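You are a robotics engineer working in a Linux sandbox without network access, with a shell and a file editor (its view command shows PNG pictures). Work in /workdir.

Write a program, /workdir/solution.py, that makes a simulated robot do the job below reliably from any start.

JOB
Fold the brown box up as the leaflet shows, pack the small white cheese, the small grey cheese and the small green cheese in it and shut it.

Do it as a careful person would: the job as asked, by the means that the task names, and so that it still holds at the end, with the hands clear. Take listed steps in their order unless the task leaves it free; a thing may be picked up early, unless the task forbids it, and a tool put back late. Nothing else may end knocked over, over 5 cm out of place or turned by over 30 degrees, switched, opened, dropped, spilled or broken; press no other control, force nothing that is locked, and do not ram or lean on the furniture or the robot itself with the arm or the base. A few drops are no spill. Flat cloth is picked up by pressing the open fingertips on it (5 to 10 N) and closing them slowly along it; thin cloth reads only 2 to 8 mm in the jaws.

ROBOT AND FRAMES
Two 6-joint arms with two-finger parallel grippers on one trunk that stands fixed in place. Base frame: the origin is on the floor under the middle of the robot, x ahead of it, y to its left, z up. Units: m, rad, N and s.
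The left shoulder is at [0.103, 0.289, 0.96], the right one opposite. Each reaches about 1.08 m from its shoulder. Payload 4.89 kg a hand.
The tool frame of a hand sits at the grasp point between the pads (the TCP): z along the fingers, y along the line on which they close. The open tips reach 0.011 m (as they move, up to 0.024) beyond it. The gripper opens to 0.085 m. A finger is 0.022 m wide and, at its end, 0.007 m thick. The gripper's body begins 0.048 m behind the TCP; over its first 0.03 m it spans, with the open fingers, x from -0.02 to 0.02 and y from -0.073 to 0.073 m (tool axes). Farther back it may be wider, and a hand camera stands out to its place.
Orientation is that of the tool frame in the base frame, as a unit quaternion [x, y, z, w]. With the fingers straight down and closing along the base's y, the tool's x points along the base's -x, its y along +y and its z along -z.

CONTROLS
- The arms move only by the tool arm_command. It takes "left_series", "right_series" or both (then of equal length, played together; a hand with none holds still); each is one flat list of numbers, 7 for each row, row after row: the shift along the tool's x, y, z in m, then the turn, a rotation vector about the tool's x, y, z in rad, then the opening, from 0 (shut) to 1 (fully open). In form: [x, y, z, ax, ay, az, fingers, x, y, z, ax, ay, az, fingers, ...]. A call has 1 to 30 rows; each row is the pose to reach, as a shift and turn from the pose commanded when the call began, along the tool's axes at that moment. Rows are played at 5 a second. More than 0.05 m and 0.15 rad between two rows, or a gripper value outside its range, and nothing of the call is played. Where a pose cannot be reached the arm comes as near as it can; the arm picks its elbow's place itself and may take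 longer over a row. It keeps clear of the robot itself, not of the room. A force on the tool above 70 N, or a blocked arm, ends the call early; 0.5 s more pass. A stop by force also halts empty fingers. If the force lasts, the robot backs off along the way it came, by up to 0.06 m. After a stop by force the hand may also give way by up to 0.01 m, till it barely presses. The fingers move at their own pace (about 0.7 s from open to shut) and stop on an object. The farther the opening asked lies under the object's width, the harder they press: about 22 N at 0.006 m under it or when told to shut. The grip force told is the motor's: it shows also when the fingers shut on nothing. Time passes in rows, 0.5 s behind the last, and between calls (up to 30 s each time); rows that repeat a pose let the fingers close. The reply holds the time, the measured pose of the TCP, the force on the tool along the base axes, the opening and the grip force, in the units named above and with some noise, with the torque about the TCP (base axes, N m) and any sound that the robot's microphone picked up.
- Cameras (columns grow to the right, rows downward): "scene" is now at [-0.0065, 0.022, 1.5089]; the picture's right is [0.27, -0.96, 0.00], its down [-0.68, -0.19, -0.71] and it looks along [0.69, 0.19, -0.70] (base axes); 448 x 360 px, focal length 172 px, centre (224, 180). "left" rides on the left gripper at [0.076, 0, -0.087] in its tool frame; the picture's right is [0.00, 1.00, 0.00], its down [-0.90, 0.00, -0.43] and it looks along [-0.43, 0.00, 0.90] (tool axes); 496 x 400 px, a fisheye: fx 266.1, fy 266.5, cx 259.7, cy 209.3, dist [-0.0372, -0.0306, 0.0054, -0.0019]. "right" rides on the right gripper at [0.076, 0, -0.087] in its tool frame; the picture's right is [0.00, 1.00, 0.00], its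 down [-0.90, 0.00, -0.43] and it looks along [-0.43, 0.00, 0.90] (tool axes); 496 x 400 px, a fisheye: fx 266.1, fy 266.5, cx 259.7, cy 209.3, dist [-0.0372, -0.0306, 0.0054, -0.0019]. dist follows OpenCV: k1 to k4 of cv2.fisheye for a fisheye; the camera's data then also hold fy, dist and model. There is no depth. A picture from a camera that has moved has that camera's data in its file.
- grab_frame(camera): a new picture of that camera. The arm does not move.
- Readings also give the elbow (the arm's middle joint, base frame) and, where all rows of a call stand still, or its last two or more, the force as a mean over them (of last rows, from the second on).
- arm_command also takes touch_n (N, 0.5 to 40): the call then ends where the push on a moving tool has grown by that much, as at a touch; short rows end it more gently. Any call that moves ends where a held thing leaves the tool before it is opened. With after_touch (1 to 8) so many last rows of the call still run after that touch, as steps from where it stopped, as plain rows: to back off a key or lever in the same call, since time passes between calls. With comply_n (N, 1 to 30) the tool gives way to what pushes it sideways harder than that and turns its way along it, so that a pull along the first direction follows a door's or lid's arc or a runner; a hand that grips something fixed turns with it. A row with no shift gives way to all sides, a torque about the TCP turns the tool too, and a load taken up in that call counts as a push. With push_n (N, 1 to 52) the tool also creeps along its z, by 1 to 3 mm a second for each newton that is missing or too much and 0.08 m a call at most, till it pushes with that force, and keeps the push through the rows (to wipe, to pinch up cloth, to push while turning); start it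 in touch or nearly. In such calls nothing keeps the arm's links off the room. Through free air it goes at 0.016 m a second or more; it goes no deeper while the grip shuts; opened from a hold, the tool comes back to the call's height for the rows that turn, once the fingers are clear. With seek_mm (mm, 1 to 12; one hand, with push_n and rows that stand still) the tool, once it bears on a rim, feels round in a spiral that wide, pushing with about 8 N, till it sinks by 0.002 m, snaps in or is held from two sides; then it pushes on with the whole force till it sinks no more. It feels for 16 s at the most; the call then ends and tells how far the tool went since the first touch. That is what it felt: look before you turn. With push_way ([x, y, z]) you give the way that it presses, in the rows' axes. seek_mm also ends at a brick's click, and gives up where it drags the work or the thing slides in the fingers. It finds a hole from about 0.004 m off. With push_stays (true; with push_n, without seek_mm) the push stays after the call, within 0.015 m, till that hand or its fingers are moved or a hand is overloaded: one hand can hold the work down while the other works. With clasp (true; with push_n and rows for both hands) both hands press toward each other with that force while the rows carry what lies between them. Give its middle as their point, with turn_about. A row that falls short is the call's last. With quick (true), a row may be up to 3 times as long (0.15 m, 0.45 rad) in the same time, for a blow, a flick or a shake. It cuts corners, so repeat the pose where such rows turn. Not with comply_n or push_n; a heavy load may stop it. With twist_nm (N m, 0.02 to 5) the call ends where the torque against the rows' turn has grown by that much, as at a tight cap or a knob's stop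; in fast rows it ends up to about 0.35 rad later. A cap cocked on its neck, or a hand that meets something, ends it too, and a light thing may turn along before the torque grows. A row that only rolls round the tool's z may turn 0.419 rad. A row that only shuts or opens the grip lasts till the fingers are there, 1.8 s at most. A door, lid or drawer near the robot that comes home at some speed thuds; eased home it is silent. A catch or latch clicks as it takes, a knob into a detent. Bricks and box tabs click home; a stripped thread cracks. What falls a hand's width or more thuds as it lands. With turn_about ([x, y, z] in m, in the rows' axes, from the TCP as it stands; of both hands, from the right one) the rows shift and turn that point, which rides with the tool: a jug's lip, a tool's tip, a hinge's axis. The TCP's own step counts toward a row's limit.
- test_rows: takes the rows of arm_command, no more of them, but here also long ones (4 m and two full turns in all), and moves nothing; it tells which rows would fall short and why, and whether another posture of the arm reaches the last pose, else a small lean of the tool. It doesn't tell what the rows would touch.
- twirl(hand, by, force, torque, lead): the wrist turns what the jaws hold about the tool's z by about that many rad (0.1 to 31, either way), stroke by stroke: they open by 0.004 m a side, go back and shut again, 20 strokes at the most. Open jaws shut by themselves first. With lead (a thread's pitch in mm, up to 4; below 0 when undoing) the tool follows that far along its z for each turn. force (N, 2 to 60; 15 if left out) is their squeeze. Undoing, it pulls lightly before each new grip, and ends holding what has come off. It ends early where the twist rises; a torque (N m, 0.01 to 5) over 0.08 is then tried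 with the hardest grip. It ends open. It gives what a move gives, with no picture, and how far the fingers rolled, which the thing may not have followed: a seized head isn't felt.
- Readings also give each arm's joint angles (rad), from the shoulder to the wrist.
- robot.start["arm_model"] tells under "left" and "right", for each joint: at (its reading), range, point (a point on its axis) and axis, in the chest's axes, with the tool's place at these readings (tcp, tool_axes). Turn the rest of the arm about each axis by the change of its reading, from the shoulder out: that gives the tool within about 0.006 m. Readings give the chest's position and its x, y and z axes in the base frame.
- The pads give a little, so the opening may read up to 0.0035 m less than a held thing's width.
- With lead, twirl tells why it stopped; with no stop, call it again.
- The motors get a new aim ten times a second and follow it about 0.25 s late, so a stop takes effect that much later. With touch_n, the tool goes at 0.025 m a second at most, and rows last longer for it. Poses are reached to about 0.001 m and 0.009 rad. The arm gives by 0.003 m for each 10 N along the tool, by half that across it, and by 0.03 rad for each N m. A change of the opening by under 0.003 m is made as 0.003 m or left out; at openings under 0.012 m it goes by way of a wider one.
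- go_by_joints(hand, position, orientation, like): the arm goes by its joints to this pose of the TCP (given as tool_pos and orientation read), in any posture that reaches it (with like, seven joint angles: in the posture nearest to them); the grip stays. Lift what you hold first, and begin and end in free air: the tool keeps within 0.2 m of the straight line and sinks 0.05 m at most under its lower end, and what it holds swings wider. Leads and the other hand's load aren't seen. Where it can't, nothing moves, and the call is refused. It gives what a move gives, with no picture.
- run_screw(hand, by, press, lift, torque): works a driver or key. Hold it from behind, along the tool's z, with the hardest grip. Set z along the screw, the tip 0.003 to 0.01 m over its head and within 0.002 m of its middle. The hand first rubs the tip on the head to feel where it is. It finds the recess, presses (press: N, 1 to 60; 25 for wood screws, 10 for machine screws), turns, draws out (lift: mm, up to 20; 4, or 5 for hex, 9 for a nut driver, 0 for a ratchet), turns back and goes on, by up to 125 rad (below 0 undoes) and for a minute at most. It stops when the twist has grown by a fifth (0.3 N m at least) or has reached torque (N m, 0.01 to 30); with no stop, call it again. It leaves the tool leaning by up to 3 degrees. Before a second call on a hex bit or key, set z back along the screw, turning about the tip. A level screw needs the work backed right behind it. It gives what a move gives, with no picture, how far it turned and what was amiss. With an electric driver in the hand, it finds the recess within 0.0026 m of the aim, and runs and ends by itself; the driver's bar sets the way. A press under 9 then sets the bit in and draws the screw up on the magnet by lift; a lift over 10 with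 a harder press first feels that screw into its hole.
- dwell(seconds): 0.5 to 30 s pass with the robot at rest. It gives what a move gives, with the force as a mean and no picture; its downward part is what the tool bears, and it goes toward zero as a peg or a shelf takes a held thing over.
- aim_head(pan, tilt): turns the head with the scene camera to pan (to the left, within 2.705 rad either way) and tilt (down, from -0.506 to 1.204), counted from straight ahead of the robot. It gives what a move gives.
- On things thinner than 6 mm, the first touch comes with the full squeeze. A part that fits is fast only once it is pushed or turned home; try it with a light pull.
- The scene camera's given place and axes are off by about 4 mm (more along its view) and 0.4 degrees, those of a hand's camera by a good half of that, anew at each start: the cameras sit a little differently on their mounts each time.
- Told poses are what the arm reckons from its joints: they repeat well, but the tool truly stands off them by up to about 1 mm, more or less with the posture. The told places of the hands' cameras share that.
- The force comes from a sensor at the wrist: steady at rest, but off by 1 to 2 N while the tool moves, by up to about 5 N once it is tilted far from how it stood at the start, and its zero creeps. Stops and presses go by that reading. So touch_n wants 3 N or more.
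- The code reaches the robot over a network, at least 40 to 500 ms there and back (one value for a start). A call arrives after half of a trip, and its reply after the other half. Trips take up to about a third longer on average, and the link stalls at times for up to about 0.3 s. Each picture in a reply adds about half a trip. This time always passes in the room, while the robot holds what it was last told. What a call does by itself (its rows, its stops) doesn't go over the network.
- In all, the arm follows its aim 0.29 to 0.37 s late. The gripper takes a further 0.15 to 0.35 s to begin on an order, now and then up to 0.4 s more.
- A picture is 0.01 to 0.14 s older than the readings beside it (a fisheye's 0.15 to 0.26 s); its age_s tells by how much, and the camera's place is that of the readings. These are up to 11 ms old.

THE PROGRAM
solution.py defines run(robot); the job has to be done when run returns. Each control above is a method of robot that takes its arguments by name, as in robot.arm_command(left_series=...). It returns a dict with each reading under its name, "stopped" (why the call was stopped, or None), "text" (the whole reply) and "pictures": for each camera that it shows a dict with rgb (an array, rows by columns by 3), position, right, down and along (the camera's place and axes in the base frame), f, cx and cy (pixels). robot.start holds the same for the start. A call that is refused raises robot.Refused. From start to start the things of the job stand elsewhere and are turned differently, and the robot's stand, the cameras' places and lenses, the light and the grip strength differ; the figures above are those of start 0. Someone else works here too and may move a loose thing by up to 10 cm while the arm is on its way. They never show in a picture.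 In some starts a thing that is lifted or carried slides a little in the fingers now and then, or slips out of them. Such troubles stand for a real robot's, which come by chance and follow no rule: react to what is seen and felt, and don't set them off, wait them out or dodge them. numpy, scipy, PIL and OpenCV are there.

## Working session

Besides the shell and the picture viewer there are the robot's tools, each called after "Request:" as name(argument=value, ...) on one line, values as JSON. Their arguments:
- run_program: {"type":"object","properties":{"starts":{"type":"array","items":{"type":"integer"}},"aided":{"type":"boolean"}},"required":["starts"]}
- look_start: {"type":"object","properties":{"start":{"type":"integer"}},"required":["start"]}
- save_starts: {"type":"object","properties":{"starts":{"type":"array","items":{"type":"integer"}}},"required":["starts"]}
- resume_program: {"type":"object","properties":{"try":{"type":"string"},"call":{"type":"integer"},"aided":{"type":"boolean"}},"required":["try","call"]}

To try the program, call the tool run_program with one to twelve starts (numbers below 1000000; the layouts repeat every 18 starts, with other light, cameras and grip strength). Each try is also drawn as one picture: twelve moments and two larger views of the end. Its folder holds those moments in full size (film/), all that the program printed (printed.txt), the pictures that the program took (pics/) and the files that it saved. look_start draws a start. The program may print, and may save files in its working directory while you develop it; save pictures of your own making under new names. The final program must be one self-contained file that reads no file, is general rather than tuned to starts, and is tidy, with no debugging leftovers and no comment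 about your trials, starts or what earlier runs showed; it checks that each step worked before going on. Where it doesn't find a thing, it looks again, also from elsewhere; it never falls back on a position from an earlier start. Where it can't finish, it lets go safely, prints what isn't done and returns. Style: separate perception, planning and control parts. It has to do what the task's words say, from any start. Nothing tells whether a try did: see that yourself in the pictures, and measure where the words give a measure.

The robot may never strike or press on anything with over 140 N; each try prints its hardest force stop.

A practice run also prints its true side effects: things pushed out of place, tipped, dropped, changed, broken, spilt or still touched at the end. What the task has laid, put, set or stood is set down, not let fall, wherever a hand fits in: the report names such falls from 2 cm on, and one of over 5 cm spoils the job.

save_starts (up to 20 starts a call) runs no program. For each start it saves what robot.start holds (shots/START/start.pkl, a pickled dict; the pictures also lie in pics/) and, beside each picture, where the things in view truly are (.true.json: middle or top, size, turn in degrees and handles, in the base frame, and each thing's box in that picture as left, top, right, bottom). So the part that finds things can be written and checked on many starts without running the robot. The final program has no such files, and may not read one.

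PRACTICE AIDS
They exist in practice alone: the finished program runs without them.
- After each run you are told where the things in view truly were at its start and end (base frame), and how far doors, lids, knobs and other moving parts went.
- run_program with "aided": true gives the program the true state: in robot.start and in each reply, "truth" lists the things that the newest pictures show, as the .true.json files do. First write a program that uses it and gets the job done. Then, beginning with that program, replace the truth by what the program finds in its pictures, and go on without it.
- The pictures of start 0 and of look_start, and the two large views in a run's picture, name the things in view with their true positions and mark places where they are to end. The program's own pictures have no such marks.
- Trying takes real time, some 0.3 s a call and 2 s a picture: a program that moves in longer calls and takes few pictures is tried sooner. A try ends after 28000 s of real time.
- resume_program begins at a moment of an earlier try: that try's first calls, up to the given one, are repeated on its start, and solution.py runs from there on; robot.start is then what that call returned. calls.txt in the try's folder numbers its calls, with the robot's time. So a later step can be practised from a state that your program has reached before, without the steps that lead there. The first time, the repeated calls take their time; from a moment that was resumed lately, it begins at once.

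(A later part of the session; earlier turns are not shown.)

```bash
cd /workdir; cat src/3_planning.py src/4_control.py
```

```text
# ---------------------------------------------------------------- planning

EASY_REACH, FAIR_REACH, FULL_REACH = 0.945, 1.04, 1.06
TILTS = (EASY_REACH, 0.98, 1.003, 1.022, 1.036, 1.048, FULL_REACH), (12, 20, 25, 30, 34, 38, 42)
SLIDING_AREA, FOLDING_AREA = ((-145, -225), (145, 360)), ((-175, -225), (175, 470))
BOX_SPOTS = (((-38, -10), TO_ROBOT), ((38, -10), TO_ROBOT), ((0, 42), TO_FRONT), ((0, -38), TO_FRONT),
             ((-48, 14), TO_ROBOT), ((48, 14), TO_ROBOT), ((-48, -12), TO_ROBOT), ((48, -12), TO_ROBOT),
             ((-20, 45), TO_FRONT), ((20, 45), TO_FRONT), ((0, 0), TO_ROBOT))


def reach(hand, places):
    return np.linalg.norm(np.asarray(places)[..., :2] - ARM_BASES[hand], axis=-1)


def work_place(box, table):
    """Where the blank is folded: square to the robot, where both hands reach all of it."""
    x = np.clip(table.front + 0.16, 0.72, 0.75)
    if box.mirrored:
        return Frame(x, min(0.10, table.left - 0.35), np.pi / 2)
    return Frame(x, max(-0.10, table.right + 0.35), -np.pi / 2)


def slide(box, goal):
    """The frames, some 15 mm apart, that the blank passes on its way to the goal."""
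    turn = box.turn_to(goal)
    count = int(np.ceil((np.linalg.norm(goal.origin - box.origin) + 0.33 * abs(turn)) / 0.015)) + 1
    return [Frame(*(box.origin + (goal.origin - box.origin) * t)[:2], box.heading + turn * t, box.mirrored)
            for t in np.linspace(0, 1, count + 1)]


def room(places, frames, area):
    """How far (mm) places on the table lie outside an area of each of the frames."""
    spots = np.array([frame.local(raised(places, TABLE))[..., :2] for frame in frames])
    return np.linalg.norm(spots - np.clip(spots, *area), axis=-1).min(axis=0)


def out_of_way(places, box, goal, margin):
    return np.minimum(room(places, slide(box, goal), SLIDING_AREA),
                      room(places, [goal], FOLDING_AREA)) > CHEESE_RADIUS + margin


def apart(places, others, distance):
    """Which of the places lie farther than a distance from all the others."""
    others = np.reshape(list(others), (-1, 2))
    return (np.linalg.norm(places[:, None] - others, axis=-1) > distance).all(axis=1)


def next_shift(cheeses, box, goal, table, clutter, within):
    """A cheese that is in the way or not within reach of the hand that packs, the hand to shift it, and where to.

    None if all lie as well as they can.
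    """
    for kind in sorted(cheeses, key=lambda kind: reach(box.front, cheeses[kind])):
        place = cheeses[kind]
        if out_of_way(place, box, goal, 0) and reach(box.front, place) < within:
            continue
        hand = box.front if reach(box.front, place) < FAIR_REACH else min(HANDS, key=lambda hand: reach(hand, place))
        if reach(hand, place) > FULL_REACH:
            raise Trouble(f'the {kind} cheese is out of reach')
        spots = (mesh(0.8, 0.01) + (table.front, 0)).reshape(-1, 2)
        spots = spots[table.holds(spots, 50) & (spots[:, 0] < table.front + 0.33)]
        spots = spots[(reach(hand, spots) < FAIR_REACH - 0.02) & (room(spots, [box], SLIDING_AREA) > 35)
                      & apart(spots, (cheeses[other] for other in cheeses if other != kind), 0.095)
                      & apart(spots, clutter, 0.08)]
        if not len(spots):
            raise Trouble(f'there is no free place for the {kind} cheese')
        beyond = np.maximum(reach(box.front, spots) - EASY_REACH + 0.02, 0)
        costs = (np.linalg.norm(spots - place, axis=1) + 0.5 * (beyond > 0) + 3 * beyond
                 + 2 * ~out_of_way(spots, box, goal, 15) + 2 * ~out_of_way(spots, box, goal, 3))
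        if np.linalg.norm(spots[costs.argmin()] - place) > 0.015:
            return kind, hand, spots[costs.argmin()]
    return None


def fingers_fit(place, camera, others):
    """Whether open fingers fit round a cheese, clear of the others, with the camera on this side."""
    fingers = place + np.outer((-0.04, 0.04), (-camera[1], camera[0]))
    return apart(fingers, others, (CHEESE_RADIUS + 9) * 1e-3).all()


def grip_side(hand, place, others):
    """The side that the hand leans to at a cheese on the table: toward its arm, or as near to that as fits."""
    home = np.degrees(np.arctan2(*(ARM_BASES[hand] - place)[::-1]))
    sides = ray(home + np.array([0, 20, -20, 40, -40, 60, -60]))
    return next((side for side in sides if fingers_fit(place, side, others)), sides[0])


def grip_tilt(hand, *places):
    """How far a hand has to tilt toward its arm to reach all these places."""
    return np.interp(reach(hand, places).max(), *TILTS)


def cheese_pose(place, side, tilt, up, gap):
    """Jaws round a cheese, tilted to their camera's side; shut on it, their lowest corner is so far up."""
    frame = frame_at(place)
    side = np.array([*side, 0]) @ frame.axes
    tcp, axes, _ = frame.pose(UP * up + sin(tilt) * (PAD_WIDE * UP - 6 * side), side * sin(tilt) + UP * cos(tilt),
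                              side, 2 * CHEESE_RADIUS - 2)
    return tcp, axes, gap


def box_spot(box, packed):
    """A free spot in the box and the side for the hand's camera there."""
    for spot, camera in BOX_SPOTS:
        place, side = box.world((*spot, 0))[:2], (box.axes @ camera)[:2]
        if fingers_fit(place, side, packed) and apart(place[None], packed, 0.057):
            return place, side
    raise Trouble('there is no room left in the box')


def in_box(place, box):
    return room(place, [box], ((-64, -56), (64, 60))) == 0


def lookout(hand, frame, point, camera=TO_ROBOT, tilt=6):
    """A pose from which the hand's camera looks down, drawn back toward its arm if that is needed."""
    tcp, axes, gap = frame.pose(point, np.array(camera) * sin(tilt) + UP * cos(tilt), camera, OPEN)
    tcp[:2] += (ARM_BASES[hand] - tcp[:2]) * max(0, 1 - 0.84 / reach(hand, tcp))
    return tcp, axes, gap


def survey_poses(x, y):
    return {hand: lookout(hand, frame_at((x, way * y)), (0, 0, 240), tilt=12) for hand, way in zip(HANDS, (1, -1))}


def parking_pose(hand):
    return lookout(hand, frame_at(ARM_BASES[hand] + (0.45, 0)), (0, 0, 240))


def inspection_pose(box, hand, camera):
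    return lookout(hand, box, 20 * np.array(camera) + (0, -120 if hand == box.front else 200, 215), camera)


def clasp_pose(box, hand, out, up):
    """Open jaws set across one end of the flat blank, so far out from its edge."""
    end, edge = (-1, FRONT_END) if hand == box.front else (1, LID_END)
    return box.pose((0, edge + end * out, up), lean(0, 4 * end), (0, -end, 0), OPEN, at=(PAD_WIDE, 0))


class Hinge:
    """A crease seen from its end: 'out' runs along the flat panel to its free edge, 'up' from the table."""

    def __init__(self, box, root, out, length, camera=TO_ROBOT):
        self.box, self.root, self.out = box, np.array(root, float), np.array(out, float)
        self.length, self.camera = length, camera
        self.leading = -self.out @ tool_axes(-UP, camera)[:, :2] * [PAD_WIDE, PAD_THICK]

    def pose(self, out, up, tilt=0.0):
        """Shut fingers with their leading lower edge at (out, up), the hand tilted outward."""
        return self.box.pose(self.root + self.out * out + UP * up, self.out * sin(tilt) + UP * cos(tilt),
                             self.camera, at=self.leading)

    def spot(self, tip):
        """(out, up) of the leading lower edge of upright shut fingers with their tips at this point."""
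        offset = self.box.local(tip) - self.root
        return offset @ self.out - abs(self.leading).sum(), offset[2]

    def shifted(self, out, up):
        return Hinge(self.box, self.root + self.out * out + UP * up, self.out, self.length, self.camera)


def pad_spot(length, angle, tilt, lever, squeeze, lap):
    """(out, up) of a tilted pad's lower edge that carries a panel first by its edge, then by its face."""
    under, flush = np.array([0, SKIN]) + SKIN * ray(angle - 90), 90 - tilt
    if angle < flush:
        return under + (length - squeeze) * ray(angle) - lap * ray(flush)
    return under + np.interp(angle, [flush, flush + 35], [length - lap, lever]) * ray(angle) - squeeze * ray(angle - 90)


def panel_pose(hinge, angle, lever, full_tilt):
    """Shut fingers that have swung a panel up to this angle."""
    tilt = np.interp(angle, [30, 140], [0, full_tilt])
    out, up = pad_spot(hinge.length, angle, tilt, lever, np.interp(angle, [0, 25, 45, 65], [7, 6, 3, 1.5]),
                       np.interp(angle, [45, 75], [4, 8]))
    return hinge.pose(out, max(up, 0), tilt)


def ear_pose(box, side, end, upright, angle, clear=0, lift=0):
    """Shut fingers behind an ear at this angle, on a side that stands at the angle upright."""
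    up, inward = np.array([side * cos(upright), 0, sin(upright)]), np.array([-side * sin(upright), 0, cos(upright)])
    out = np.array([0, end, 0])
    behind = sin(angle) * out - cos(angle) * inward
    stand = SKIN + abs(behind[:2]) @ [PAD_WIDE, PAD_THICK] + clear
    X, Y, Z = (side * SIDE_CREASE, end * 79, SKIN) + 10 * up + 37 * (cos(angle) * out + sin(angle) * inward) + stand * behind
    return box.pose((X, Y, max(Z, 12) + lift), lean(0, 5 * end))


def inner_wall_pose(hinge, angle, lever, down=0):
    """Shut fingers behind the inner wall; the narrow wall top next to it gives a little too."""
    out, up = (-3.5, SKIN) + 7 * ray(14) + lever * ray(angle) + SKIN * ray(angle - 90)
    return hinge.pose(out, up - down)


def wall_jaws(hinge, X, out, up, tilt, gap=OPEN, aside=0):
    """Jaws across the front wall: the outer pad's lower edge at (out, up), the hand tilted outward and aside."""
    return hinge.box.pose(hinge.root + hinge.out * out + (X, 0, up), lean(aside, -tilt), TO_ROBOT, gap, at=(0, gap / 2))


def front_wall_pose(hinge, X, angle):
    """Open jaws whose outer finger has swung the front wall up to this angle."""
    tilt = np.interp(angle, [30, 90], [8, 25])
    spot = pad_spot(58, angle, tilt, 46, np.interp(angle, [25, 45, 65, 90], [6, 3, 1.5, 0]),
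                    np.interp(angle, [45, 70], [3, 8]))
    return wall_jaws(hinge, X, *spot, tilt)


def on_lid(angle, along):
    """(Y, Z) on the outside of the lid, which points at this angle from the top of the upright back wall."""
    return (BACK_CREASE, 51) + along * ray(angle) + SKIN * ray(angle - 90)


def rear_jaws(box, spot, tilt, back=PAD_THICK):
    """Open jaws in line with the lid's swing, the tip of the leading finger at a spot (Y, Z)."""
    return box.pose((0, *spot), lean(0, tilt), TO_ROBOT, OPEN, at=(0, OPEN / 2 + back))


def lid_pusher(box, radius, angle):
    """The rear jaws behind the open lid, at this radius and angle from the back wall's foot."""
    return rear_jaws(box, (BACK_CREASE, 0) + radius * ray(angle), np.interp(angle, [50, 90], [45, 35]))


def lid_straddle(box, angle, slack=1):
    """The rear jaws astride the back corner: one finger presses the lid, the other backs the wall."""
    tilt = np.interp(angle, [150, 180], [35, 22])
    Y = BACK_CREASE + SKIN + slack - OPEN * cos(tilt)
    return rear_jaws(box, on_lid(angle, (BACK_CREASE - Y + SKIN * sin(angle)) / -cos(angle)), tilt, 0)


def front_jaws(box, Y, Z, tilt=33):
    """Open jaws side by side across the box, their leading lower edge at (Y, Z)."""
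    return box.pose((0, Y, Z), lean(0, -tilt), TO_FRONT, OPEN, at=(-PAD_WIDE, 0))


def flap_guide(box, lid, flap, tilt, press):
    """The front jaws on the outside of the flap, with the lid and the flap at these angles."""
    spot = (BACK_CREASE, 51) + 152 * ray(lid) + 24 * ray(lid + flap) + (SKIN - press) * ray(lid + flap - 90)
    return front_jaws(box, *spot, tilt)


# ---------------------------------------------------------------- control

DOWN = np.diag([-1.0, 1.0, -1.0])
ROW_SHIFT, ROW_TURN, ROWS = 45.0, 0.122, 30
HOLDING_FORCE = 1.3


def to_wrist(axes):
    """Tilt (two numbers) and roll of a tool against straight down; blending these never winds the wrist up."""
    axis = np.cross(DOWN[:, 2], axes[:, 2])
    tilt = axis * np.arctan2(np.linalg.norm(axis), -axes[2, 2]) / max(np.linalg.norm(axis), 1e-9)
    level = Rot.from_rotvec(-tilt).as_matrix() @ axes @ DOWN
    return np.array([tilt[0], tilt[1], np.arctan2(level[1, 0], level[0, 0])])


def from_wrist(wrist):
    return (Rot.from_rotvec([wrist[0], wrist[1], 0]) * Rot.from_rotvec([0, 0, wrist[2]])).as_matrix() @ DOWN


class Arms:
    """Moves the hands through poses (TCP, axes, opening in mm) and keeps the newest readings."""

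    def __init__(self, robot):
        self.robot, self.reading, self.clicks = robot, robot.start, 0
        self.aim = {hand: (*self.measured(hand), min(OPEN, self.gap(hand))) for hand in HANDS}

    def measured(self, hand):
        return (np.array(self.reading[f'{hand}_tool_pos']),
                Rot.from_quat(self.reading[f'{hand}_orientation']).as_matrix())

    def gap(self, hand):
        return self.reading[f'{hand}_finger_gap'] * 1e3

    def grip_force(self, hand):
        return self.reading[f'{hand}_finger_force']

    def force(self, hand):
        return np.array(self.reading[f'{hand}_ft_force'])

    def tip(self, hand):
        tcp, axes = self.measured(hand)
        return tcp + axes[:, 2] * tip_reach(self.gap(hand)) * 1e-3

    def resync(self, *hands):
        """Rows count from the commanded pose; with no load on a hand, that is the measured one."""
        for hand in hands:
            self.aim[hand] = (*self.measured(hand), self.aim[hand][2])

    def rows(self, paths, step):
        """Cut the hands' paths into rows that reach each of their poses together."""
        paths = {hand: [self.aim[hand], *(path if isinstance(path, list) else [path])] for hand, path in paths.items()}
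        rows = {hand: [] for hand in paths}
        for k in range(1, max(map(len, paths.values()))):
            legs = {hand: (path[min(k - 1, len(path) - 1)], path[min(k, len(path) - 1)]) for hand, path in paths.items()}
            count = int(np.ceil(max(max(np.linalg.norm(b[0] - a[0]) * 1e3 / step,
                                        np.linalg.norm(to_wrist(b[1]) - to_wrist(a[1])) / ROW_TURN, 1)
                                    for a, b in legs.values())))
            for hand, (a, b) in legs.items():
                rows[hand] += [(a[0] + (b[0] - a[0]) * t, from_wrist(to_wrist(a[1]) * (1 - t) + to_wrist(b[1]) * t), b[2])
                               for t in np.arange(1, count + 1) / count]
        return rows

    def series(self, hand, poses):
        start, axes, _ = self.aim[hand]
        return [float(value) for tcp, turned, gap in poses for value in (
            *(axes.T @ (tcp - start)), *Rot.from_matrix(axes.T @ turned).as_rotvec(), gap / OPEN)]

    def move(self, paths, step=ROW_SHIFT, **options):
        """Play a pose or a list of poses for each hand. True if the touch asked for ended the move."""
        rows = self.rows(paths, step)
        while any(rows.values()):
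            self.reading = self.robot.arm_command(
                **{f'{hand}_series': self.series(hand, poses[:ROWS]) for hand, poses in rows.items()}, **options)
            self.clicks += self.reading['text'].count('click')
            self.aim.update({hand: poses[:ROWS][-1] for hand, poses in rows.items()})
            stopped = self.reading['stopped'] or ('out of reach' in self.reading['text'] and 'a pose is out of reach')
            if not stopped:
                rows = {hand: poses[ROWS:] for hand, poses in rows.items()}
                continue
            self.resync(*rows)
            if 'as much as was asked' in stopped:
                return True
            if 'left the tool' not in stopped:
                raise Trouble(stopped)
            row = re.search(r'row (\d+)', stopped)
            rows = self.rows({hand: poses[int(row[1]) - 1 if row else -1:] for hand, poses in rows.items()}, step)
        return False

    def stay(self, hand, rows, gap=None, **options):
        tcp, axes, asked = self.aim[hand]
        self.move({hand: [(tcp, axes, asked if gap is None else gap)] * rows}, **options)

    def lift(self, hand, height):
        self.resync(hand)
        tcp, axes, gap = self.aim[hand]
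        self.move({hand: (tcp + UP * height * 1e-3, axes, gap)})
        self.resync(hand)

    def withdraw(self, hand):
        """Let go of whatever the jaws hold and back the hand out along its fingers."""
        self.resync(hand)
        if self.grip_force(hand) > HOLDING_FORCE and self.gap(hand) > 2:
            self.stay(hand, 3, gap=min(OPEN, self.gap(hand) + 14))
        tcp, axes, gap = self.aim[hand]
        if tcp[2] < TABLE + 0.2:
            self.move({hand: (tcp + UP * 0.03 - axes[:, 2] * 0.08, axes, gap)})
        self.resync(hand)

    def dwell(self, seconds):
        self.reading = self.robot.dwell(seconds=seconds)
        self.clicks += self.reading['text'].count('click')


def hold_down(arms, box, hand, spot, body, camera, force):
    """Press the card onto the table with shut fingers; the push stays until the hand is moved."""
    arms.move({hand: [box.pose((*spot, up), body, camera) for up in (90, 12)]})
    arms.resync(hand)
    arms.move({hand: box.pose((*spot, -3), body, camera)}, touch_n=4)
    way = unit([*0.2 * unit(ARM_BASES[hand] - arms.tip(hand)[:2]), -1])
    arms.stay(hand, 6, push_n=force, push_stays=True, push_way=(way @ arms.aim[hand][1]).tolist())


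def slide_blank(arms, box, goal):
    """Clasp the flat blank between its ends and slide it over the table."""
    arms.move({hand: [clasp_pose(box, hand, 9, up) for up in (70, 9)] for hand in HANDS})
    arms.resync(*HANDS)
    floor = {}
    for hand in HANDS:
        arms.move({hand: clasp_pose(box, hand, 9, -3)}, touch_n=3)
        floor[hand] = box.local(arms.tip(hand))[2]
    free = arms.force(box.rear) - arms.force(box.front)
    arms.move({hand: [clasp_pose(box, hand, out, floor[hand]) for out in (7, -2.8)] for hand in HANDS}, step=5)
    clasped = (arms.force(box.rear) - arms.force(box.front) - free) @ box.axes[:, 1] > 5
    if not clasped:
        raise Trouble('the blank is not between the hands')
    arms.move({hand: [clasp_pose(frame, hand, -2.8, floor[hand]) for frame in slide(box, goal)] for hand in HANDS})
    arms.move({hand: [clasp_pose(goal, hand, 9, floor[hand] + up) for up in (1, 90)] for hand in HANDS})


def feel_hinge(arms, hand, hinge):
    """The hinge as it truly lies, found by touching the table and then the flat panel's free edge."""
    arms.move({hand: [hinge.pose(hinge.length + 7, up) for up in (75, 8)]})
    arms.resync(hand)
    arms.move({hand: hinge.pose(hinge.length + 7, -2.5)}, touch_n=3)
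    floor = hinge.spot(arms.tip(hand))[1]
    arms.move({hand: hinge.pose(hinge.length + 5, floor - 0.3)})
    if not arms.move({hand: hinge.pose(hinge.length - 7, floor - 0.3)}, touch_n=7):
        raise Trouble('the edge of the card is not where it was seen')
    return hinge.shifted(hinge.spot(arms.tip(hand))[0] - hinge.length, floor)


def pry(arms, hand, hinge, angles=(13, 26, 37)):
    """Lift a flat panel a little by friction on its edge, so that it stays off the table. Gives the felt hinge."""
    for squeeze in (9, 10.5, 12):
        felt, radius = feel_hinge(arms, hand, hinge), hinge.length - squeeze
        arms.move({hand: [felt.pose(radius, -0.6)] + [felt.pose(*radius * ray(angle)) for angle in angles]})
        pressed = arms.force(hand)
        arms.move({hand: [felt.pose(felt.length + 5, up) for up in (16, 1)]})
        if (pressed - arms.force(hand)) @ hinge.box.axes @ hinge.out > 3:
            return felt
    raise Trouble('the card does not lift')


def raise_panel(arms, hand, hinge, flat, top, lever, tilt, seconds):
    """Swing a panel up to the angle top, keep it there for a moment, and let it spring back."""
    if flat:
        hinge = pry(arms, hand, hinge)
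    else:
        arms.move({hand: [hinge.pose(hinge.length + 7, up) for up in (75, 3)]})
    angles = (5, 18, 31, 44, 54, 62, *range(70, top - 5, 12), top)
    arms.move({hand: [panel_pose(hinge, angle, lever, tilt) for angle in angles]})
    if seconds:
        arms.dwell(seconds)
    arms.move({hand: [panel_pose(hinge, angle, lever, tilt) for angle in (top - 20, top - 40)]
               + [hinge.pose(32, 38, tilt / 2), hinge.pose(32, 90)]})


def raise_side(arms, box, side, flat):
    if side == FAR:
        hand, holder, Y, tilt, hold = box.rear, box.front, 25, 8, ((58, 25), lean(30), TO_ROBOT)
    else:
        hand, holder, Y, tilt, hold = box.front, box.rear, 0, 25, ((-42, 10), lean(-4, 22), (1, 1.2, 0))
    hinge = Hinge(box, (side * SIDE_CREASE, Y, 0), (side, 0, 0), SIDE_EDGE - SIDE_CREASE)
    arms.move({hand: hinge.pose(55, 90), holder: box.pose((*hold[0], 90), *hold[1:])})
    hold_down(arms, box, holder, *hold, 35)
    raise_panel(arms, hand, hinge, flat, 146, 33, tilt, 4)
    arms.lift(holder, 85)


def fold_ears(arms, box, end, upright, top):
    """Sweep both ears of one end inward, past square, while the other hand holds the base."""
    hand, holder = (box.rear, box.front) if end > 0 else (box.front, box.rear)
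    hold = (0, -end * 38), lean(0, -end * 22), (0, -end, 0)
    arms.move({hand: ear_pose(box, NEAR, end, upright, 0, 30, 80), holder: box.pose((*hold[0], 100), *hold[1:])})
    hold_down(arms, box, holder, *hold, 35)
    for side in (NEAR, FAR):
        def ear(*where):
            return ear_pose(box, side, end, upright, *where)

        arms.move({hand: [ear(0, 30, 65), ear(0, 30), *map(ear, range(0, 91, 15)), *map(ear, np.linspace(105, top, 5))]})
        arms.dwell(3)
        arms.move({hand: [*map(ear, (top - 25, top - 50, 70, 50)), ear(50, 0, 60)]})
    arms.lift(holder, 85)


def crease_inner_wall(arms, box):
    """Break the inner wall's crease while the front wall still lies flat. Gives the felt hinge of the front wall."""
    hand, top = box.front, 145
    hinge = pry(arms, hand, Hinge(box, (0, -134.5, 0), TO_FRONT, 50.5), (14, 28, 42, 55))
    arms.move({hand: [inner_wall_pose(hinge, angle, np.interp(angle, [30, 90], [42, 45]), 10) for angle in range(15, 91, 15)]
               + [inner_wall_pose(hinge, angle, 35) for angle in (100, 115, 130, top)]})
    arms.dwell(3)
    arms.move({hand: [inner_wall_pose(hinge, *way) for way in ((120, 42), (85, 48), (60, 52), (62, 90))]})
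    return hinge.shifted(-53, 0)


def roll_front(arms, box, angles):
    """Raise the front wall, roll the inner wall over the ears and press its tabs into their slots."""
    hand, holder, X = box.front, box.rear, 40
    hinge = Hinge(box, (0, FRONT_CREASE, 0), TO_FRONT, 58)
    hold = (0, 40), lean(0, 22), TO_LID
    arms.move({hand: hinge.pose(110, 100), holder: box.pose((*hold[0], 100), *hold[1:])})
    hold_down(arms, box, holder, *hold, 35)
    if angles.get('inner wall', 0) < 30:
        hinge = crease_inner_wall(arms, box)
    if angles.get('front wall', 0) < 20:
        arms.move({hand: [wall_jaws(hinge, X, 74, 80, 8)] * 3 + [wall_jaws(hinge, X, 70, 1, 8)]})
        arms.move({hand: [wall_jaws(hinge, X, *52 * ray(angle), 8) for angle in (0, 13, 27)]})
    else:
        arms.move({hand: [wall_jaws(hinge, X, 62, 100, 8)] * 3 + [wall_jaws(hinge, X, 60, 25, 8)]})
    arms.move({hand: [front_wall_pose(hinge, X, angle) for angle in (40, 50, 60, 70, 80, 90)]})
    arms.move({hand: [wall_jaws(hinge, X, 1, 48, 38, gap) for gap in (85, 70, 52, 38, 38, 38, 38)]})
    arms.move({hand: [wall_jaws(hinge, X, *way) for way in (
        (1, 49, 18, 38), (1, 48, 6, 36, 4), (2, 45, 0, 32, 8), (3, 39, 0, 28, 12), (3, 33, 0, 25, 15))]})
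    for gap, up in ((22, 28), (15, 24), (8, 22)):
        arms.move({hand: [wall_jaws(hinge, X, 2, up, 0, gap, 15)] * 4})
    if arms.gap(hand) > 32:
        raise Trouble('the inner wall does not roll over')
    arms.lift(holder, 85)
    press_wall_top(arms, hinge, holder, hand)
    arms.lift(hand, 85)


def press_wall_top(arms, hinge, hand, clamp):
    """Press the rolled wall down until its tabs click, and once more when the clamping hand has opened."""
    def over(up, out=-3.5, tilt=0):
        return hinge.box.pose(hinge.root + hinge.out * out + (-42, 0, up), lean(-12, tilt), TO_LID)

    clicks = arms.clicks
    arms.move({hand: [over(95, -80, 10), over(75), over(62)]})
    arms.resync(hand)
    arms.move({hand: over(45)}, touch_n=5)
    for force in (25, 40, 50, 52, 52):
        if arms.clicks < clicks + 2:
            arms.stay(hand, 6, push_n=force)
    arms.stay(clamp, 3, gap=30)
    arms.stay(hand, 8, push_n=50)
    arms.lift(hand, 60)
    arms.move({hand: over(110, -140, 10)})


def lid_hold(side):
    """Where and how the front hand holds the flat lid down, away from the wing on this side."""
    return ((42, 195), lean(14, -28), TO_FRONT) if side == FAR else ((-38, 195), lean(8, -34), TO_FRONT)


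def raise_lid_edge(arms, box, hinge, hold, flat, top, tilt, seconds):
    arms.move({box.rear: hinge.pose(hinge.length + 30, 120), box.front: box.pose((hold[0][0], 60, 130), *hold[1:])})
    hold_down(arms, box, box.front, *hold, 40)
    raise_panel(arms, box.rear, hinge, flat, top, 28, tilt, seconds)
    arms.lift(box.front, 85)


def raise_wing(arms, box, side, flat):
    hinge = Hinge(box, (side * WING_CREASE, 205, 0), (side, 0, 0), WING_EDGE - WING_CREASE)
    raise_lid_edge(arms, box, hinge, lid_hold(side), flat, 153, 8 if side == FAR else 15, 4)


def raise_flap(arms, box, flat):
    """Crease the flap only lightly: its spring against the front wall is what keeps the lid shut."""
    hinge = Hinge(box, (-25, FLAP_CREASE, 0), TO_LID, LID_END - FLAP_CREASE, TO_LID)
    raise_lid_edge(arms, box, hinge, lid_hold(NEAR), flat, 102, 10, 0)


def raise_back(arms, box, flat):
    """Swing back wall and lid up, first by the flap and then by the lid, while the front wall is held."""
    hand, hinge = box.rear, Hinge(box, (0, BACK_CREASE, 0), TO_LID, 0, TO_LID)

    def swing(radius, angle):
        return hinge.pose(*radius * ray(angle), np.interp(angle, [50, 90], [45, 15]))

    arms.move({box.front: [box.pose((0, -78, up), gap=30) for up in (95, 27)], hand: hinge.pose(255, 110, 35)})
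    arms.stay(box.front, 4, gap=5)
    if arms.grip_force(box.front) < 5:
        raise Trouble('the front wall is not in the jaws')
    if flat:
        arms.move({hand: [hinge.pose(250, 22, 35), hinge.pose(232, 15, 35)] + [
            hinge.pose(*radius * ray(angle), 35) for radius, angle in
            ((215, 4), (215, 10), (214, 18), (213, 26), (212, 34), (210, 42), (208, 51), (206, 60))]})
        arms.move({hand: [swing(*way) for way in ((210, 48), (214, 36), (218, 24))]})
    arms.move({hand: [swing(230, 14)] + [swing(172, angle) for angle in (14, 26, 38, 50, 62)] + [swing(126, 59)]
               + [swing(88, angle) for angle in (54, 66, 78, 90, 102)]})
    arms.dwell(3)
    arms.move({hand: [swing(*way) for way in ((88, 80), (88, 60), (130, 45), (230, 30))]})
    arms.stay(box.front, 3, gap=40)
    arms.lift(box.front, 85)


def shut_lid(arms, box):
    """Swing the lid over, guide its flap in behind the front wall and press it home."""
    front, rear = box.front, box.rear
    arms.move({front: front_jaws(box, -100, 110), rear: [rear_jaws(box, (320, up), 45) for up in (190, 100)]})
    arms.move({front: [front_jaws(box, -100, 32), front_jaws(box, -83, 32)], rear: lid_pusher(box, 174, 30)})
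    arms.move({rear: [lid_pusher(box, *way) for way in ((165, 50), (150, 62), (126, 68), (124, 80), (123, 92))]})
    arms.move({rear: [rear_jaws(box, on_lid(angle, 76), 35) for angle in (110, 125, 140)]
               + [lid_straddle(box, 153, 9), lid_straddle(box, 155)]})
    arms.move({front: [front_jaws(box, -125, 40), front_jaws(box, -125, 105), flap_guide(box, 155, 50, 33, -8)]})
    for lid, *flap in ((157, 58, 33, 0), (160, 72, 25, 1), (160, 90, 15, 2), (160, 104, 10, 3), (165, 100, 10, 3),
                       (168.5, 96, 10, 3)):
        arms.move({front: flap_guide(box, lid, *flap), rear: lid_straddle(box, lid - 1)})
    arms.move({rear: [lid_straddle(box, angle) for angle in (171, 172.5, 174)]})
    arms.move({front: [front_jaws(box, -80, 60, 10), front_jaws(box, -100, 70, 10)]})
    arms.move({rear: [lid_straddle(box, angle) for angle in (176, 178, 180, 182)]})
    arms.dwell(6)
    arms.move({rear: [lid_straddle(box, *way) for way in ((181, 5), (176, 6), (170, 8))]})
    arms.lift(rear, 160)


def grip_cheese(arms, hand, place, side, tilt):
    """Close the jaws on a cheese in small steps, no harder than it takes to carry it. True if they hold it."""
    arms.move({hand: cheese_pose(place, side, tilt, 22, 76)})
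    if arms.move({hand: cheese_pose(place, side, tilt, 3.5, 76)}, touch_n=4):
        return False
    for gap in (57, 54, 51, 48):
        arms.stay(hand, 3, gap=gap)
        if arms.grip_force(hand) > HOLDING_FORCE:
            return True
    return False


def carry_cheese(arms, hand, source, target, tilt, over_wall):
    """Carry the held cheese low, lift it over the box's wall if there is one, and set it down.

    source and target are each a place and the side that the hand leans to there.
    """
    def pose(place, side, up):
        return cheese_pose(place, side, tilt, up, arms.aim[hand][2])

    way = [pose(*source, 28), pose(*target, 28)]
    if over_wall:
        offset = source[0] - target[0]
        outside = target[0] + unit(offset) * min(0.2, np.linalg.norm(offset)), target[1]
        way[1:] = pose(*outside, 28), pose(*outside, 62), pose(*target, 62)
    arms.move({hand: way})
    if arms.grip_force(hand) < HOLDING_FORCE / 2:
        raise Trouble('the cheese slipped out of the jaws')
    arms.move({hand: pose(*target, 22)})
    arms.move({hand: pose(*target, 2)}, touch_n=3)
    arms.stay(hand, 3, gap=63)
    arms.lift(hand, 80)
```

```bash
cd /workdir; cat src/5_job.py; cat dev/spy.py; cat tools/lib.py tools/build.py
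```

```text
# ---------------------------------------------------------------- the job

TRIES = 4
SURVEY_STATIONS = ((0.66, 0.2), (0.80, 0.17), (0.72, 0.36), (0.80, 0.30), (0.70, 0.13))
ALL_ROUND = (TO_LID, TO_FRONT, TO_ROBOT)
LOCKED = {'front wall': 90, 'wall top': 80, 'inner wall': 100, 'near side': 88, 'far side': 88,
          'near front ear': 90, 'far front ear': 90}
SHUT = {'back wall': 88, 'lid': 92, 'flap': 88}


class Job:
    """Keeps what is known of the box and the cheeses, and does each step until it is seen to have worked."""

    def __init__(self, robot):
        self.robot, self.arms = robot, Arms(robot)
        self.mounts = {hand: np.zeros(6) for hand in HANDS}
        self.table = self.box = None
        self.views, self.clutter = [], []
        self.angles, self.cheeses, self.packed, self.missed = {}, {}, {}, []

    def look(self, poses):
        self.arms.move({hand: [pose] * 4 for hand, pose in poses.items()})
        self.views = [View(hand, self.robot.grab_frame(camera=hand)['pictures'][hand], self.mounts[hand], self.table)
                      for hand in poses]
        return self.views

    def attempt(self, action, *arguments):
        """Do an action. If it goes wrong, say so and take the hands away."""
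        try:
            action(*arguments)
            return True
        except (Trouble, self.robot.Refused) as trouble:
            print(f'{action.__name__}: {trouble}')
            self.let_go()
            return False

    def let_go(self):
        for hand in HANDS:
            try:
                self.arms.withdraw(hand)
            except (Trouble, self.robot.Refused) as trouble:
                print(f'the {hand} hand could not back off: {trouble}')

    def find_things(self):
        views = self.look(survey_poses(*SURVEY_STATIONS[0]))
        self.table = Table(views)
        for view in views:
            view.table = self.table
        views = views + self.look(survey_poses(*SURVEY_STATIONS[1]))
        box = search_box(views, frame_at((self.table.front + 0.2, -0.1)), {}, 320, 180)
        self.box = Frame(box.x, box.y, box.heading)
        self.locate_box(cameras=ALL_ROUND)
        self.spot_cheeses(views, CLEAR_SCORES)
        self.find_cheeses()
        covered = covered_places(views)
        self.clutter = covered[(room(covered, [self.box], SLIDING_AREA) > 10)
                               & apart(covered, self.cheeses.values(), 0.06)]

    def missing_cheeses(self):
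        return [kind for kind in CHEESES if kind not in self.cheeses and kind not in self.packed]

    def spot_cheeses(self, views, least):
        for kind in self.missing_cheeses():
            place = find_cheese(views, kind, np.array([self.table.front + 0.25, 0]), 600,
                                [*self.cheeses.values(), *self.packed.values()], self.missed, least.get(kind, -np.inf))
            if place is not None:
                self.cheeses[kind] = place

    def find_cheeses(self):
        """Look from one place after another for each cheese; a doubtful sighting counts only if there is no other."""
        views = []
        for station in SURVEY_STATIONS:
            if self.missing_cheeses():
                views += self.look(survey_poses(*station))
                self.spot_cheeses(self.views, CLEAR_SCORES)
        self.spot_cheeses(views, {})
        if self.missing_cheeses():
            raise Trouble(f'no {" or ".join(self.missing_cheeses())} cheese is to be seen')

    def locate_box(self, unsure=(), cameras=(TO_ROBOT,)):
        """Fit the box's pose anew, leaving out the panels whose angles are unsure.

        Seen with the cameras on several sides of the hands, the box also corrects the cameras' mounts.
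        """
        square = LOCKED if self.angles.get('front wall') == 90 else ()
        panels = [name for name in PANELS if name not in unsure and (name in square or not self.angles.get(name))]
        lid_in_way = self.angles.get('back wall', 0) > 20 and self.angles.get('lid', 0) < 70
        hands = (self.box.front,) if lid_in_way else (self.box.front, self.box.rear)
        for swing in (30, 60, 180, 180):
            views = [view for camera in cameras
                     for view in self.look({hand: inspection_pose(self.box, hand, camera) for hand in hands})]
            box = fit_box(views, self.box, self.angles, panels, calibrate=len(cameras) > 1)
            if box is not None:
                self.box = box
                return
            self.box = search_box(views, self.box, self.angles, 160, swing)
        raise Trouble('the box is not to be seen')

    def pick_cheese(self, hand, kind, tilt):
        """Look at a cheese from close by and grip it. Gives its place and the side that it is held from."""
        expected = self.cheeses.pop(kind)
        others = [*self.cheeses.values(), *self.packed.values()]
        views = self.look({hand: cheese_pose(expected, grip_side(hand, expected, others), tilt, 88, OPEN)})
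        place = find_cheese(views, kind, expected, 130, others, self.missed)
        if place is None:
            self.missed.append(expected)
            raise Trouble(f'the {kind} cheese is not where it was seen')
        if np.linalg.norm(place - expected) > 0.03:
            self.cheeses[kind] = place
            raise Trouble(f'the {kind} cheese has moved')
        side = grip_side(hand, place, others)
        if not grip_cheese(self.arms, hand, place, side, tilt):
            self.missed.append(place)
            raise Trouble(f'the jaws missed the {kind} cheese')
        return place, side

    def shift_cheese(self, kind, hand, target):
        idle = HANDS[hand == HANDS[0]]
        tilt = grip_tilt(hand, self.cheeses[kind], target)
        self.arms.move({idle: parking_pose(idle)})
        source = self.pick_cheese(hand, kind, tilt)
        carry_cheese(self.arms, hand, source, (target, grip_side(hand, target, self.cheeses.values())), tilt, False)
        self.cheeses[kind] = target

    def make_room(self, goal, within=np.inf):
        """Shift the cheeses out of the blank's way, and to within a reach of the hand that packs."""
        for _ in range(3 * TRIES):
            self.find_cheeses()
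            shift = next_shift(self.cheeses, self.box, goal, self.table, self.clutter, within)
            if shift is None:
                return
            self.attempt(self.shift_cheese, *shift)
        raise Trouble('the cheeses cannot be moved out of the way')

    def lay_out(self):
        """Bring the flat blank to the place where it is folded."""
        goal = work_place(self.box, self.table)
        for _ in range(TRIES):
            self.make_room(goal)
            seen = self.box
            self.locate_box()
            if np.linalg.norm(self.box.origin - seen.origin) > 0.02:
                continue
            if self.attempt(slide_blank, self.arms, self.box, goal):
                self.box = goal
            self.locate_box(cameras=ALL_ROUND)
            if np.linalg.norm(self.box.origin - goal.origin) < 0.01 and abs(self.box.turn_to(goal)) < 0.05:
                return self.make_room(self.box, EASY_REACH)
        raise Trouble('the blank cannot be slid into place')

    def crease_angle(self, name):
        states = sorted(range(0, 101, 5), key=lambda angle: abs(angle - self.angles[name]))
        return likeliest(self.views, self.box, self.angles, [{name: angle} for angle in states])[name]

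    def fold(self, action, expected, least, camera=TO_ROBOT):
        """Repeat an action until the creases named in least are seen to stand at those angles or more."""
        for _ in range(TRIES):
            self.attempt(action)
            self.angles.update(expected)
            self.locate_box(expected, (camera,))
            seen = {name: self.crease_angle(name) for name in least}
            if all(seen[name] >= least[name] for name in least):
                return
            self.angles.update(seen)
        raise Trouble(f'the {" or ".join(least)} does not stay folded')

    def is_flat(self, name):
        return self.angles.get(name, 0) < 30

    def fold_sides(self):
        for side in (FAR, NEAR):
            name = f'{NAMES[side]} side'
            self.fold(lambda: raise_side(self.arms, self.box, side, self.is_flat(name)), {name: 78}, {name: 65})

    def fold_front_ears(self):
        ears = ('near front ear', 'far front ear')
        self.fold(lambda: fold_ears(self.arms, self.box, -1, 81, 150), dict.fromkeys(ears, 84), dict.fromkeys(ears, 55))

    def lock_front(self):
        loose = {name: self.angles.get(name, 0) for name in LOCKED}
        outcomes = [LOCKED, loose] + [{**loose, 'front wall': wall, 'wall top': top, 'inner wall': 70}
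                                      for wall, top in ((0, 8), (25, 8), (45, 25), (65, 30))]
        for _ in range(TRIES):
            clicks = self.arms.clicks
            self.attempt(roll_front, self.arms, self.box, self.angles)
            self.angles.update(LOCKED)
            self.locate_box(unsure=LOCKED)
            self.angles.update(likeliest(self.views, self.box, self.angles, outcomes))
            if self.angles['front wall'] == 90 and self.arms.clicks > clicks:
                return
        raise Trouble('the front wall does not lock')

    def fold_back_ears(self):
        ears = ('near back ear', 'far back ear')
        self.fold(lambda: fold_ears(self.arms, self.box, 1, 89, 164), dict.fromkeys(ears, 93),
                  dict.fromkeys(ears, 55), TO_FRONT)

    def crease_lid(self):
        for side in (FAR, NEAR):
            name = f'{NAMES[side]} wing'
            self.fold(lambda: raise_wing(self.arms, self.box, side, self.is_flat(name)), {name: 86}, {name: 70})
        self.fold(lambda: raise_flap(self.arms, self.box, self.is_flat('flap')), {'flap': 48}, {'flap': 30})

    def fold_back(self):
        self.fold(lambda: raise_back(self.arms, self.box, self.is_flat('back wall')),
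                  {'back wall': 47, 'lid': 8}, {'back wall': 30})

    def pack_cheese(self, kind):
        hand = self.box.front
        tilt = grip_tilt(hand, self.cheeses[kind])
        target = box_spot(self.box, self.packed.values())
        carry_cheese(self.arms, hand, self.pick_cheese(hand, kind, tilt), target, tilt, True)

    def pack(self):
        for kind in CHEESES:
            for _ in range(2 * TRIES):
                self.find_cheeses()
                self.attempt(self.pack_cheese, kind)
                self.locate_box()
                place = find_cheese(self.views, kind, self.box.origin[:2], 300, self.packed.values())
                if place is not None and in_box(place, self.box):
                    self.cheeses.pop(kind, None)
                    self.packed[kind] = place
                    break
                if place is not None:
                    self.cheeses[kind] = place
            else:
                raise Trouble(f'the {kind} cheese is not in the box')

    def shut(self):
        outcomes = [SHUT, {**SHUT, 'lid': 84}, {**SHUT, 'lid': 75}] + [
            {'back wall': wall, 'lid': lid, 'flap': 50} for wall, lid in ((45, 20), (45, 50), (70, 60))]
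        for _ in range(TRIES):
            self.attempt(shut_lid, self.arms, self.box)
            self.angles.update(SHUT)
            self.locate_box(unsure=SHUT)
            self.box = fit_box(self.views, self.box, self.angles, ['base', *LOCKED, *SHUT]) or self.box
            outcome = likeliest(self.views, self.box, self.angles, outcomes)
            if outcome is SHUT:
                return
            self.angles.update(outcome)
        raise Trouble('the lid does not stay shut')

    def steps(self):
        return (('find the box and the cheeses', self.find_things), ('lay the blank out', self.lay_out),
                ('raise the sides', self.fold_sides), ('fold the front ears in', self.fold_front_ears),
                ('roll and lock the front wall', self.lock_front), ('fold the back ears in', self.fold_back_ears),
                ('crease the wings and the flap', self.crease_lid), ('raise the back wall', self.fold_back),
                ('pack the cheeses', self.pack), ('shut the box', self.shut))


def run(robot):
    job = Job(robot)
    steps = job.steps()
    for index, (_, step) in enumerate(steps):
        try:
            step()
        except Exception as trouble:
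            job.let_go()
            print(f'Stopped: {trouble}. Not done:', '; '.join(name for name, _ in steps[index:]))
            return
    print('The box is folded, packed and shut.')


# ---------------------------------------------------------------- DEV ONLY
import inspect, pickle, base64, time, traceback
SHORT={'right side':'Rs','left side':'Ls','right front ear':'Rfe','left front ear':'Lfe','right back ear':'Rbe','left back ear':'Lbe','front wall':'fw','wall top':'wt','inner wall':'iw','back wall':'bw','lid':'lid','lid flap':'flap','right lid wing':'Rw','left lid wing':'Lw'}
def fm(v,d=1): return '('+' '.join(f'{x:.{d}f}' for x in v)+')'
_print=print
class Spy:
    def __init__(s,robot):
        s.r=robot; s.start=robot.start; s.Refused=robot.Refused; s.n=CFG.get('call',0); s.job=None; s.f=open('log.txt','w'); s.th={}; s.shots=[]; s.last=robot.start; s.note(robot.start)
    def w(s,*a): _print(*a,file=s.f,flush=True)
    def note(s,r):
        s.last=r; s.now={t['name']:t for t in r.get('truth',[])}; s.th.update(s.now)
    def truebox(s):
        th=s.now if 'brown box' in s.now else s.th
        if 'brown box' not in th: return None
        b=th['brown box']; c=np.array(b['centre'][:2]); a=np.radians(b['yaw']+90)
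        M={'back wall':(0,81.5),'front wall':(0,-81.5),'right side':(86.5,0),'left side':(-86.5,0)}
        P=[(np.zeros(2),c)]+[(np.array(v)*1e-3,np.array(th['brown box '+k]['pivot'][:2])) for k,v in M.items() if 'brown box '+k in th]
        if 'brown box lid flap' in th and abs(th['brown box lid flap']['pivot'][2]-0.741)<0.003:
            d=np.array(th['brown box lid flap']['pivot'][:2])-np.mean([w for m,w in P],0); a=np.arctan2(d[1],d[0]) if len(P)==5 else a
        ax=np.array([np.cos(a),np.sin(a)]); ex=np.array([ax[1],-ax[0]])
        c=np.mean([w-ex*m[0]-ax*m[1] for m,w in P],0)
        return Frame(c[0],c[1],a)
    def boxerr(s,b):
        t=s.truebox()
        return '-' if t is None or b is None else f'B{fm(b.local(t.origin)[:2])} {np.degrees(b.turn_to(t)):.1f}'
    def angs(s): return ' '.join(f"{v}={s.now['brown box '+k]['now']:.0f}" for k,v in SHORT.items() if 'brown box '+k in s.now and abs(s.now['brown box '+k]['now'])>1.5)
    def call(s,name,hands,**kw):
        fr=[f for f in inspect.stack(0)[2:] if f.function not in ('move','stay','dwell','lift','<listcomp>','look')][0]
        s.n+=1
        try: r=getattr(s.r,name)(**kw)
        except s.Refused as e: s.w('REFUSED',e); raise
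        s.note(r)
        if name=='grab_frame':
            s.shots.append(dict(n=s.n,hand=kw['camera'],picture=r['pictures'][kw['camera']],truth=s.now,angles=dict(s.job.angles),where=fr.function,box=s.job.box and (s.job.box.x,s.job.box.y,s.job.box.heading))); return r
        box=s.job.box or frame_at((0.75,-0.1)); out=f"#{s.n} {r['clock']:.1f} {fr.function}:{fr.lineno}"+''.join(f' {k}={v}' for k,v in kw.items() if k in('touch_n','push_n','seconds'))
        for h in hands:
            R=Rot.from_quat(r[h+'_orientation']).as_matrix(); g=r[h+'_finger_gap']*1e3
            out+=f" |{h[0].upper()}{fm(box.local(r[h+'_tool_pos']+R[:,2]*tip_reach(g)*1e-3))} F{fm(np.array(r[h+'_ft_force'])@box.axes,0)} g{g:.0f}/{r[h+'_finger_force']:.1f}"
        s.w(out,'|',s.angs(),s.boxerr(box) if 'brown box' in s.now else '')
        for l in r['text'].split('\n'):
            if l.strip() and not l.startswith(('clock','left_','right_','chest','head pan','right joints','left joints','stops so far')) and 'as much as was asked' not in l: s.w('    >>',l[:200])
        return r
    def arm_command(s,**kw): return s.call('arm_command',[h for h in HANDS if h+'_series' in kw],**kw)
    def dwell(s,**kw): return s.call('dwell',[],**kw)
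    def grab_frame(s,**kw): return s.call('grab_frame',[],**kw)
def run(robot):
    spy=Spy(robot); job=spy.job=Job(spy); G=globals()
    def say(*a): _print(*a); spy.w('!!',*a)
    G['print']=say
    f0,l0,c0=fit_box,likeliest,find_cheese
    def f1(views,box,angles,panels,calibrate=False):
        b=f0(views,box,angles,panels,calibrate); spy.w('  FIT',calibrate,'before',spy.boxerr(box),'after',spy.boxerr(b),{h:fm(m*1e3) for h,m in job.mounts.items()} if calibrate else ''); return b
    def l1(*a):
        r=l0(*a); spy.w('  SEEN',r,'true',spy.angs()); return r
    def c1(views,kind,*a):
        r=c0(views,kind,*a); t=spy.th.get(f'small {kind} cheese')
        spy.w('  CHEESE',kind,r if r is None else fm(r,3),'true',t and t['centre'],'err',fm((r-t['centre'][:2])*1e3) if t and r is not None else '-'); return r
    G.update(fit_box=f1,likeliest=l1,find_cheese=c1)
    if 'state' in CFG:
        st=pickle.loads(base64.b64decode(CFG['state']))
        job.box=Frame(*st['box']); job.table=Table.__new__(Table); job.table.__dict__.update(st['table'])
        for k in ('mounts','angles','cheeses','packed'): setattr(job,k,st[k])
        job.arms.aim=st['aim']
    steps=job.steps(); t0=time.time()
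    try:
        for i,(name,step) in enumerate(steps):
            if not CFG.get('first',0)<=i<=CFG.get('last',99): continue
            spy.w(f'== {i} {name} (after call {spy.n}, real {time.time()-t0:.0f})')
            if job.box: pickle.dump(dict(call=spy.n,box=(job.box.x,job.box.y,job.box.heading),table=job.table.__dict__,mounts=job.mounts,angles=job.angles,cheeses=job.cheeses,packed=job.packed,aim=job.arms.aim),open(f'state{i}.pkl','wb'))
            if not job.attempt(step): say('FAILED at',i,name); break
        else:
            say('done',spy.angs())
            pickle.dump(dict(call=spy.n,box=(job.box.x,job.box.y,job.box.heading),table=job.table.__dict__,mounts=job.mounts,angles=job.angles,cheeses=job.cheeses,packed=job.packed,aim=job.arms.aim),open(f'state{CFG.get("last",9)+1}.pkl','wb'))
    except Exception: say(traceback.format_exc())
    pickle.dump(dict(shots=spy.shots,mounts=job.mounts,table=job.table and job.table.__dict__),open('shots.pkl','wb'))
import glob,pickle,sys
src=''.join(open(f).read() for f in sorted(glob.glob('/workdir/src/*.py')))
exec(compile(src,'src','exec'))
SHORT={'right side':'Rs','left side':'Ls','right front ear':'Rfe','left front ear':'Lfe','right back ear':'Rbe','left back ear':'Lbe','front wall':'fw','wall top':'wt','inner wall':'iw','back wall':'bw','lid':'lid','lid flap':'flap','right lid wing':'Rw','left lid wing':'Lw'}
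def angs(t): return ' '.join(f"{v}={t['brown box '+k]['now']:.0f}" for k,v in SHORT.items() if 'brown box '+k in t and abs(t['brown box '+k]['now'])>1.5)
def load(run):
    d=pickle.load(open(glob.glob(f'/workdir/runs/{run}/shots.pkl')[0],'rb'))
    table=Table.__new__(Table); table.__dict__.update(d['table']); groups=[]
    for s in d['shots']:
        s['view']=View(s['hand'],s['picture'],d['mounts'][s['hand']],table)
        if groups and groups[-1][-1]['n']==s['n']-1: groups[-1].append(s)
        else: groups.append([s])
    return groups
"""build.py final | dev [last] [run first]"""
import sys,glob,base64,pickle
src=''.join(open(f).read() for f in sorted(glob.glob('/workdir/src/*.py')))
if sys.argv[1]=='dev':
    cfg={'last':int(sys.argv[2]) if len(sys.argv)>2 else 9}
    if len(sys.argv)>3:
        run=sorted(glob.glob(f'/workdir/runs/{sys.argv[3]}*'))[-1]; b=open(glob.glob(f'{run}/**/state{sys.argv[4]}.pkl',recursive=True)[0],'rb').read()
        cfg.update(first=int(sys.argv[4]),state=base64.b64encode(b).decode(),call=pickle.loads(b)['call']); print('resume',run,'call',cfg['call'])
    src+=open('/workdir/dev/spy.py').read()+f'CFG={cfg!r}\n'
open('/workdir/solution.py','w').write(src); compile(src,'solution.py','exec'); print(src.count('\n'),'lines')
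```

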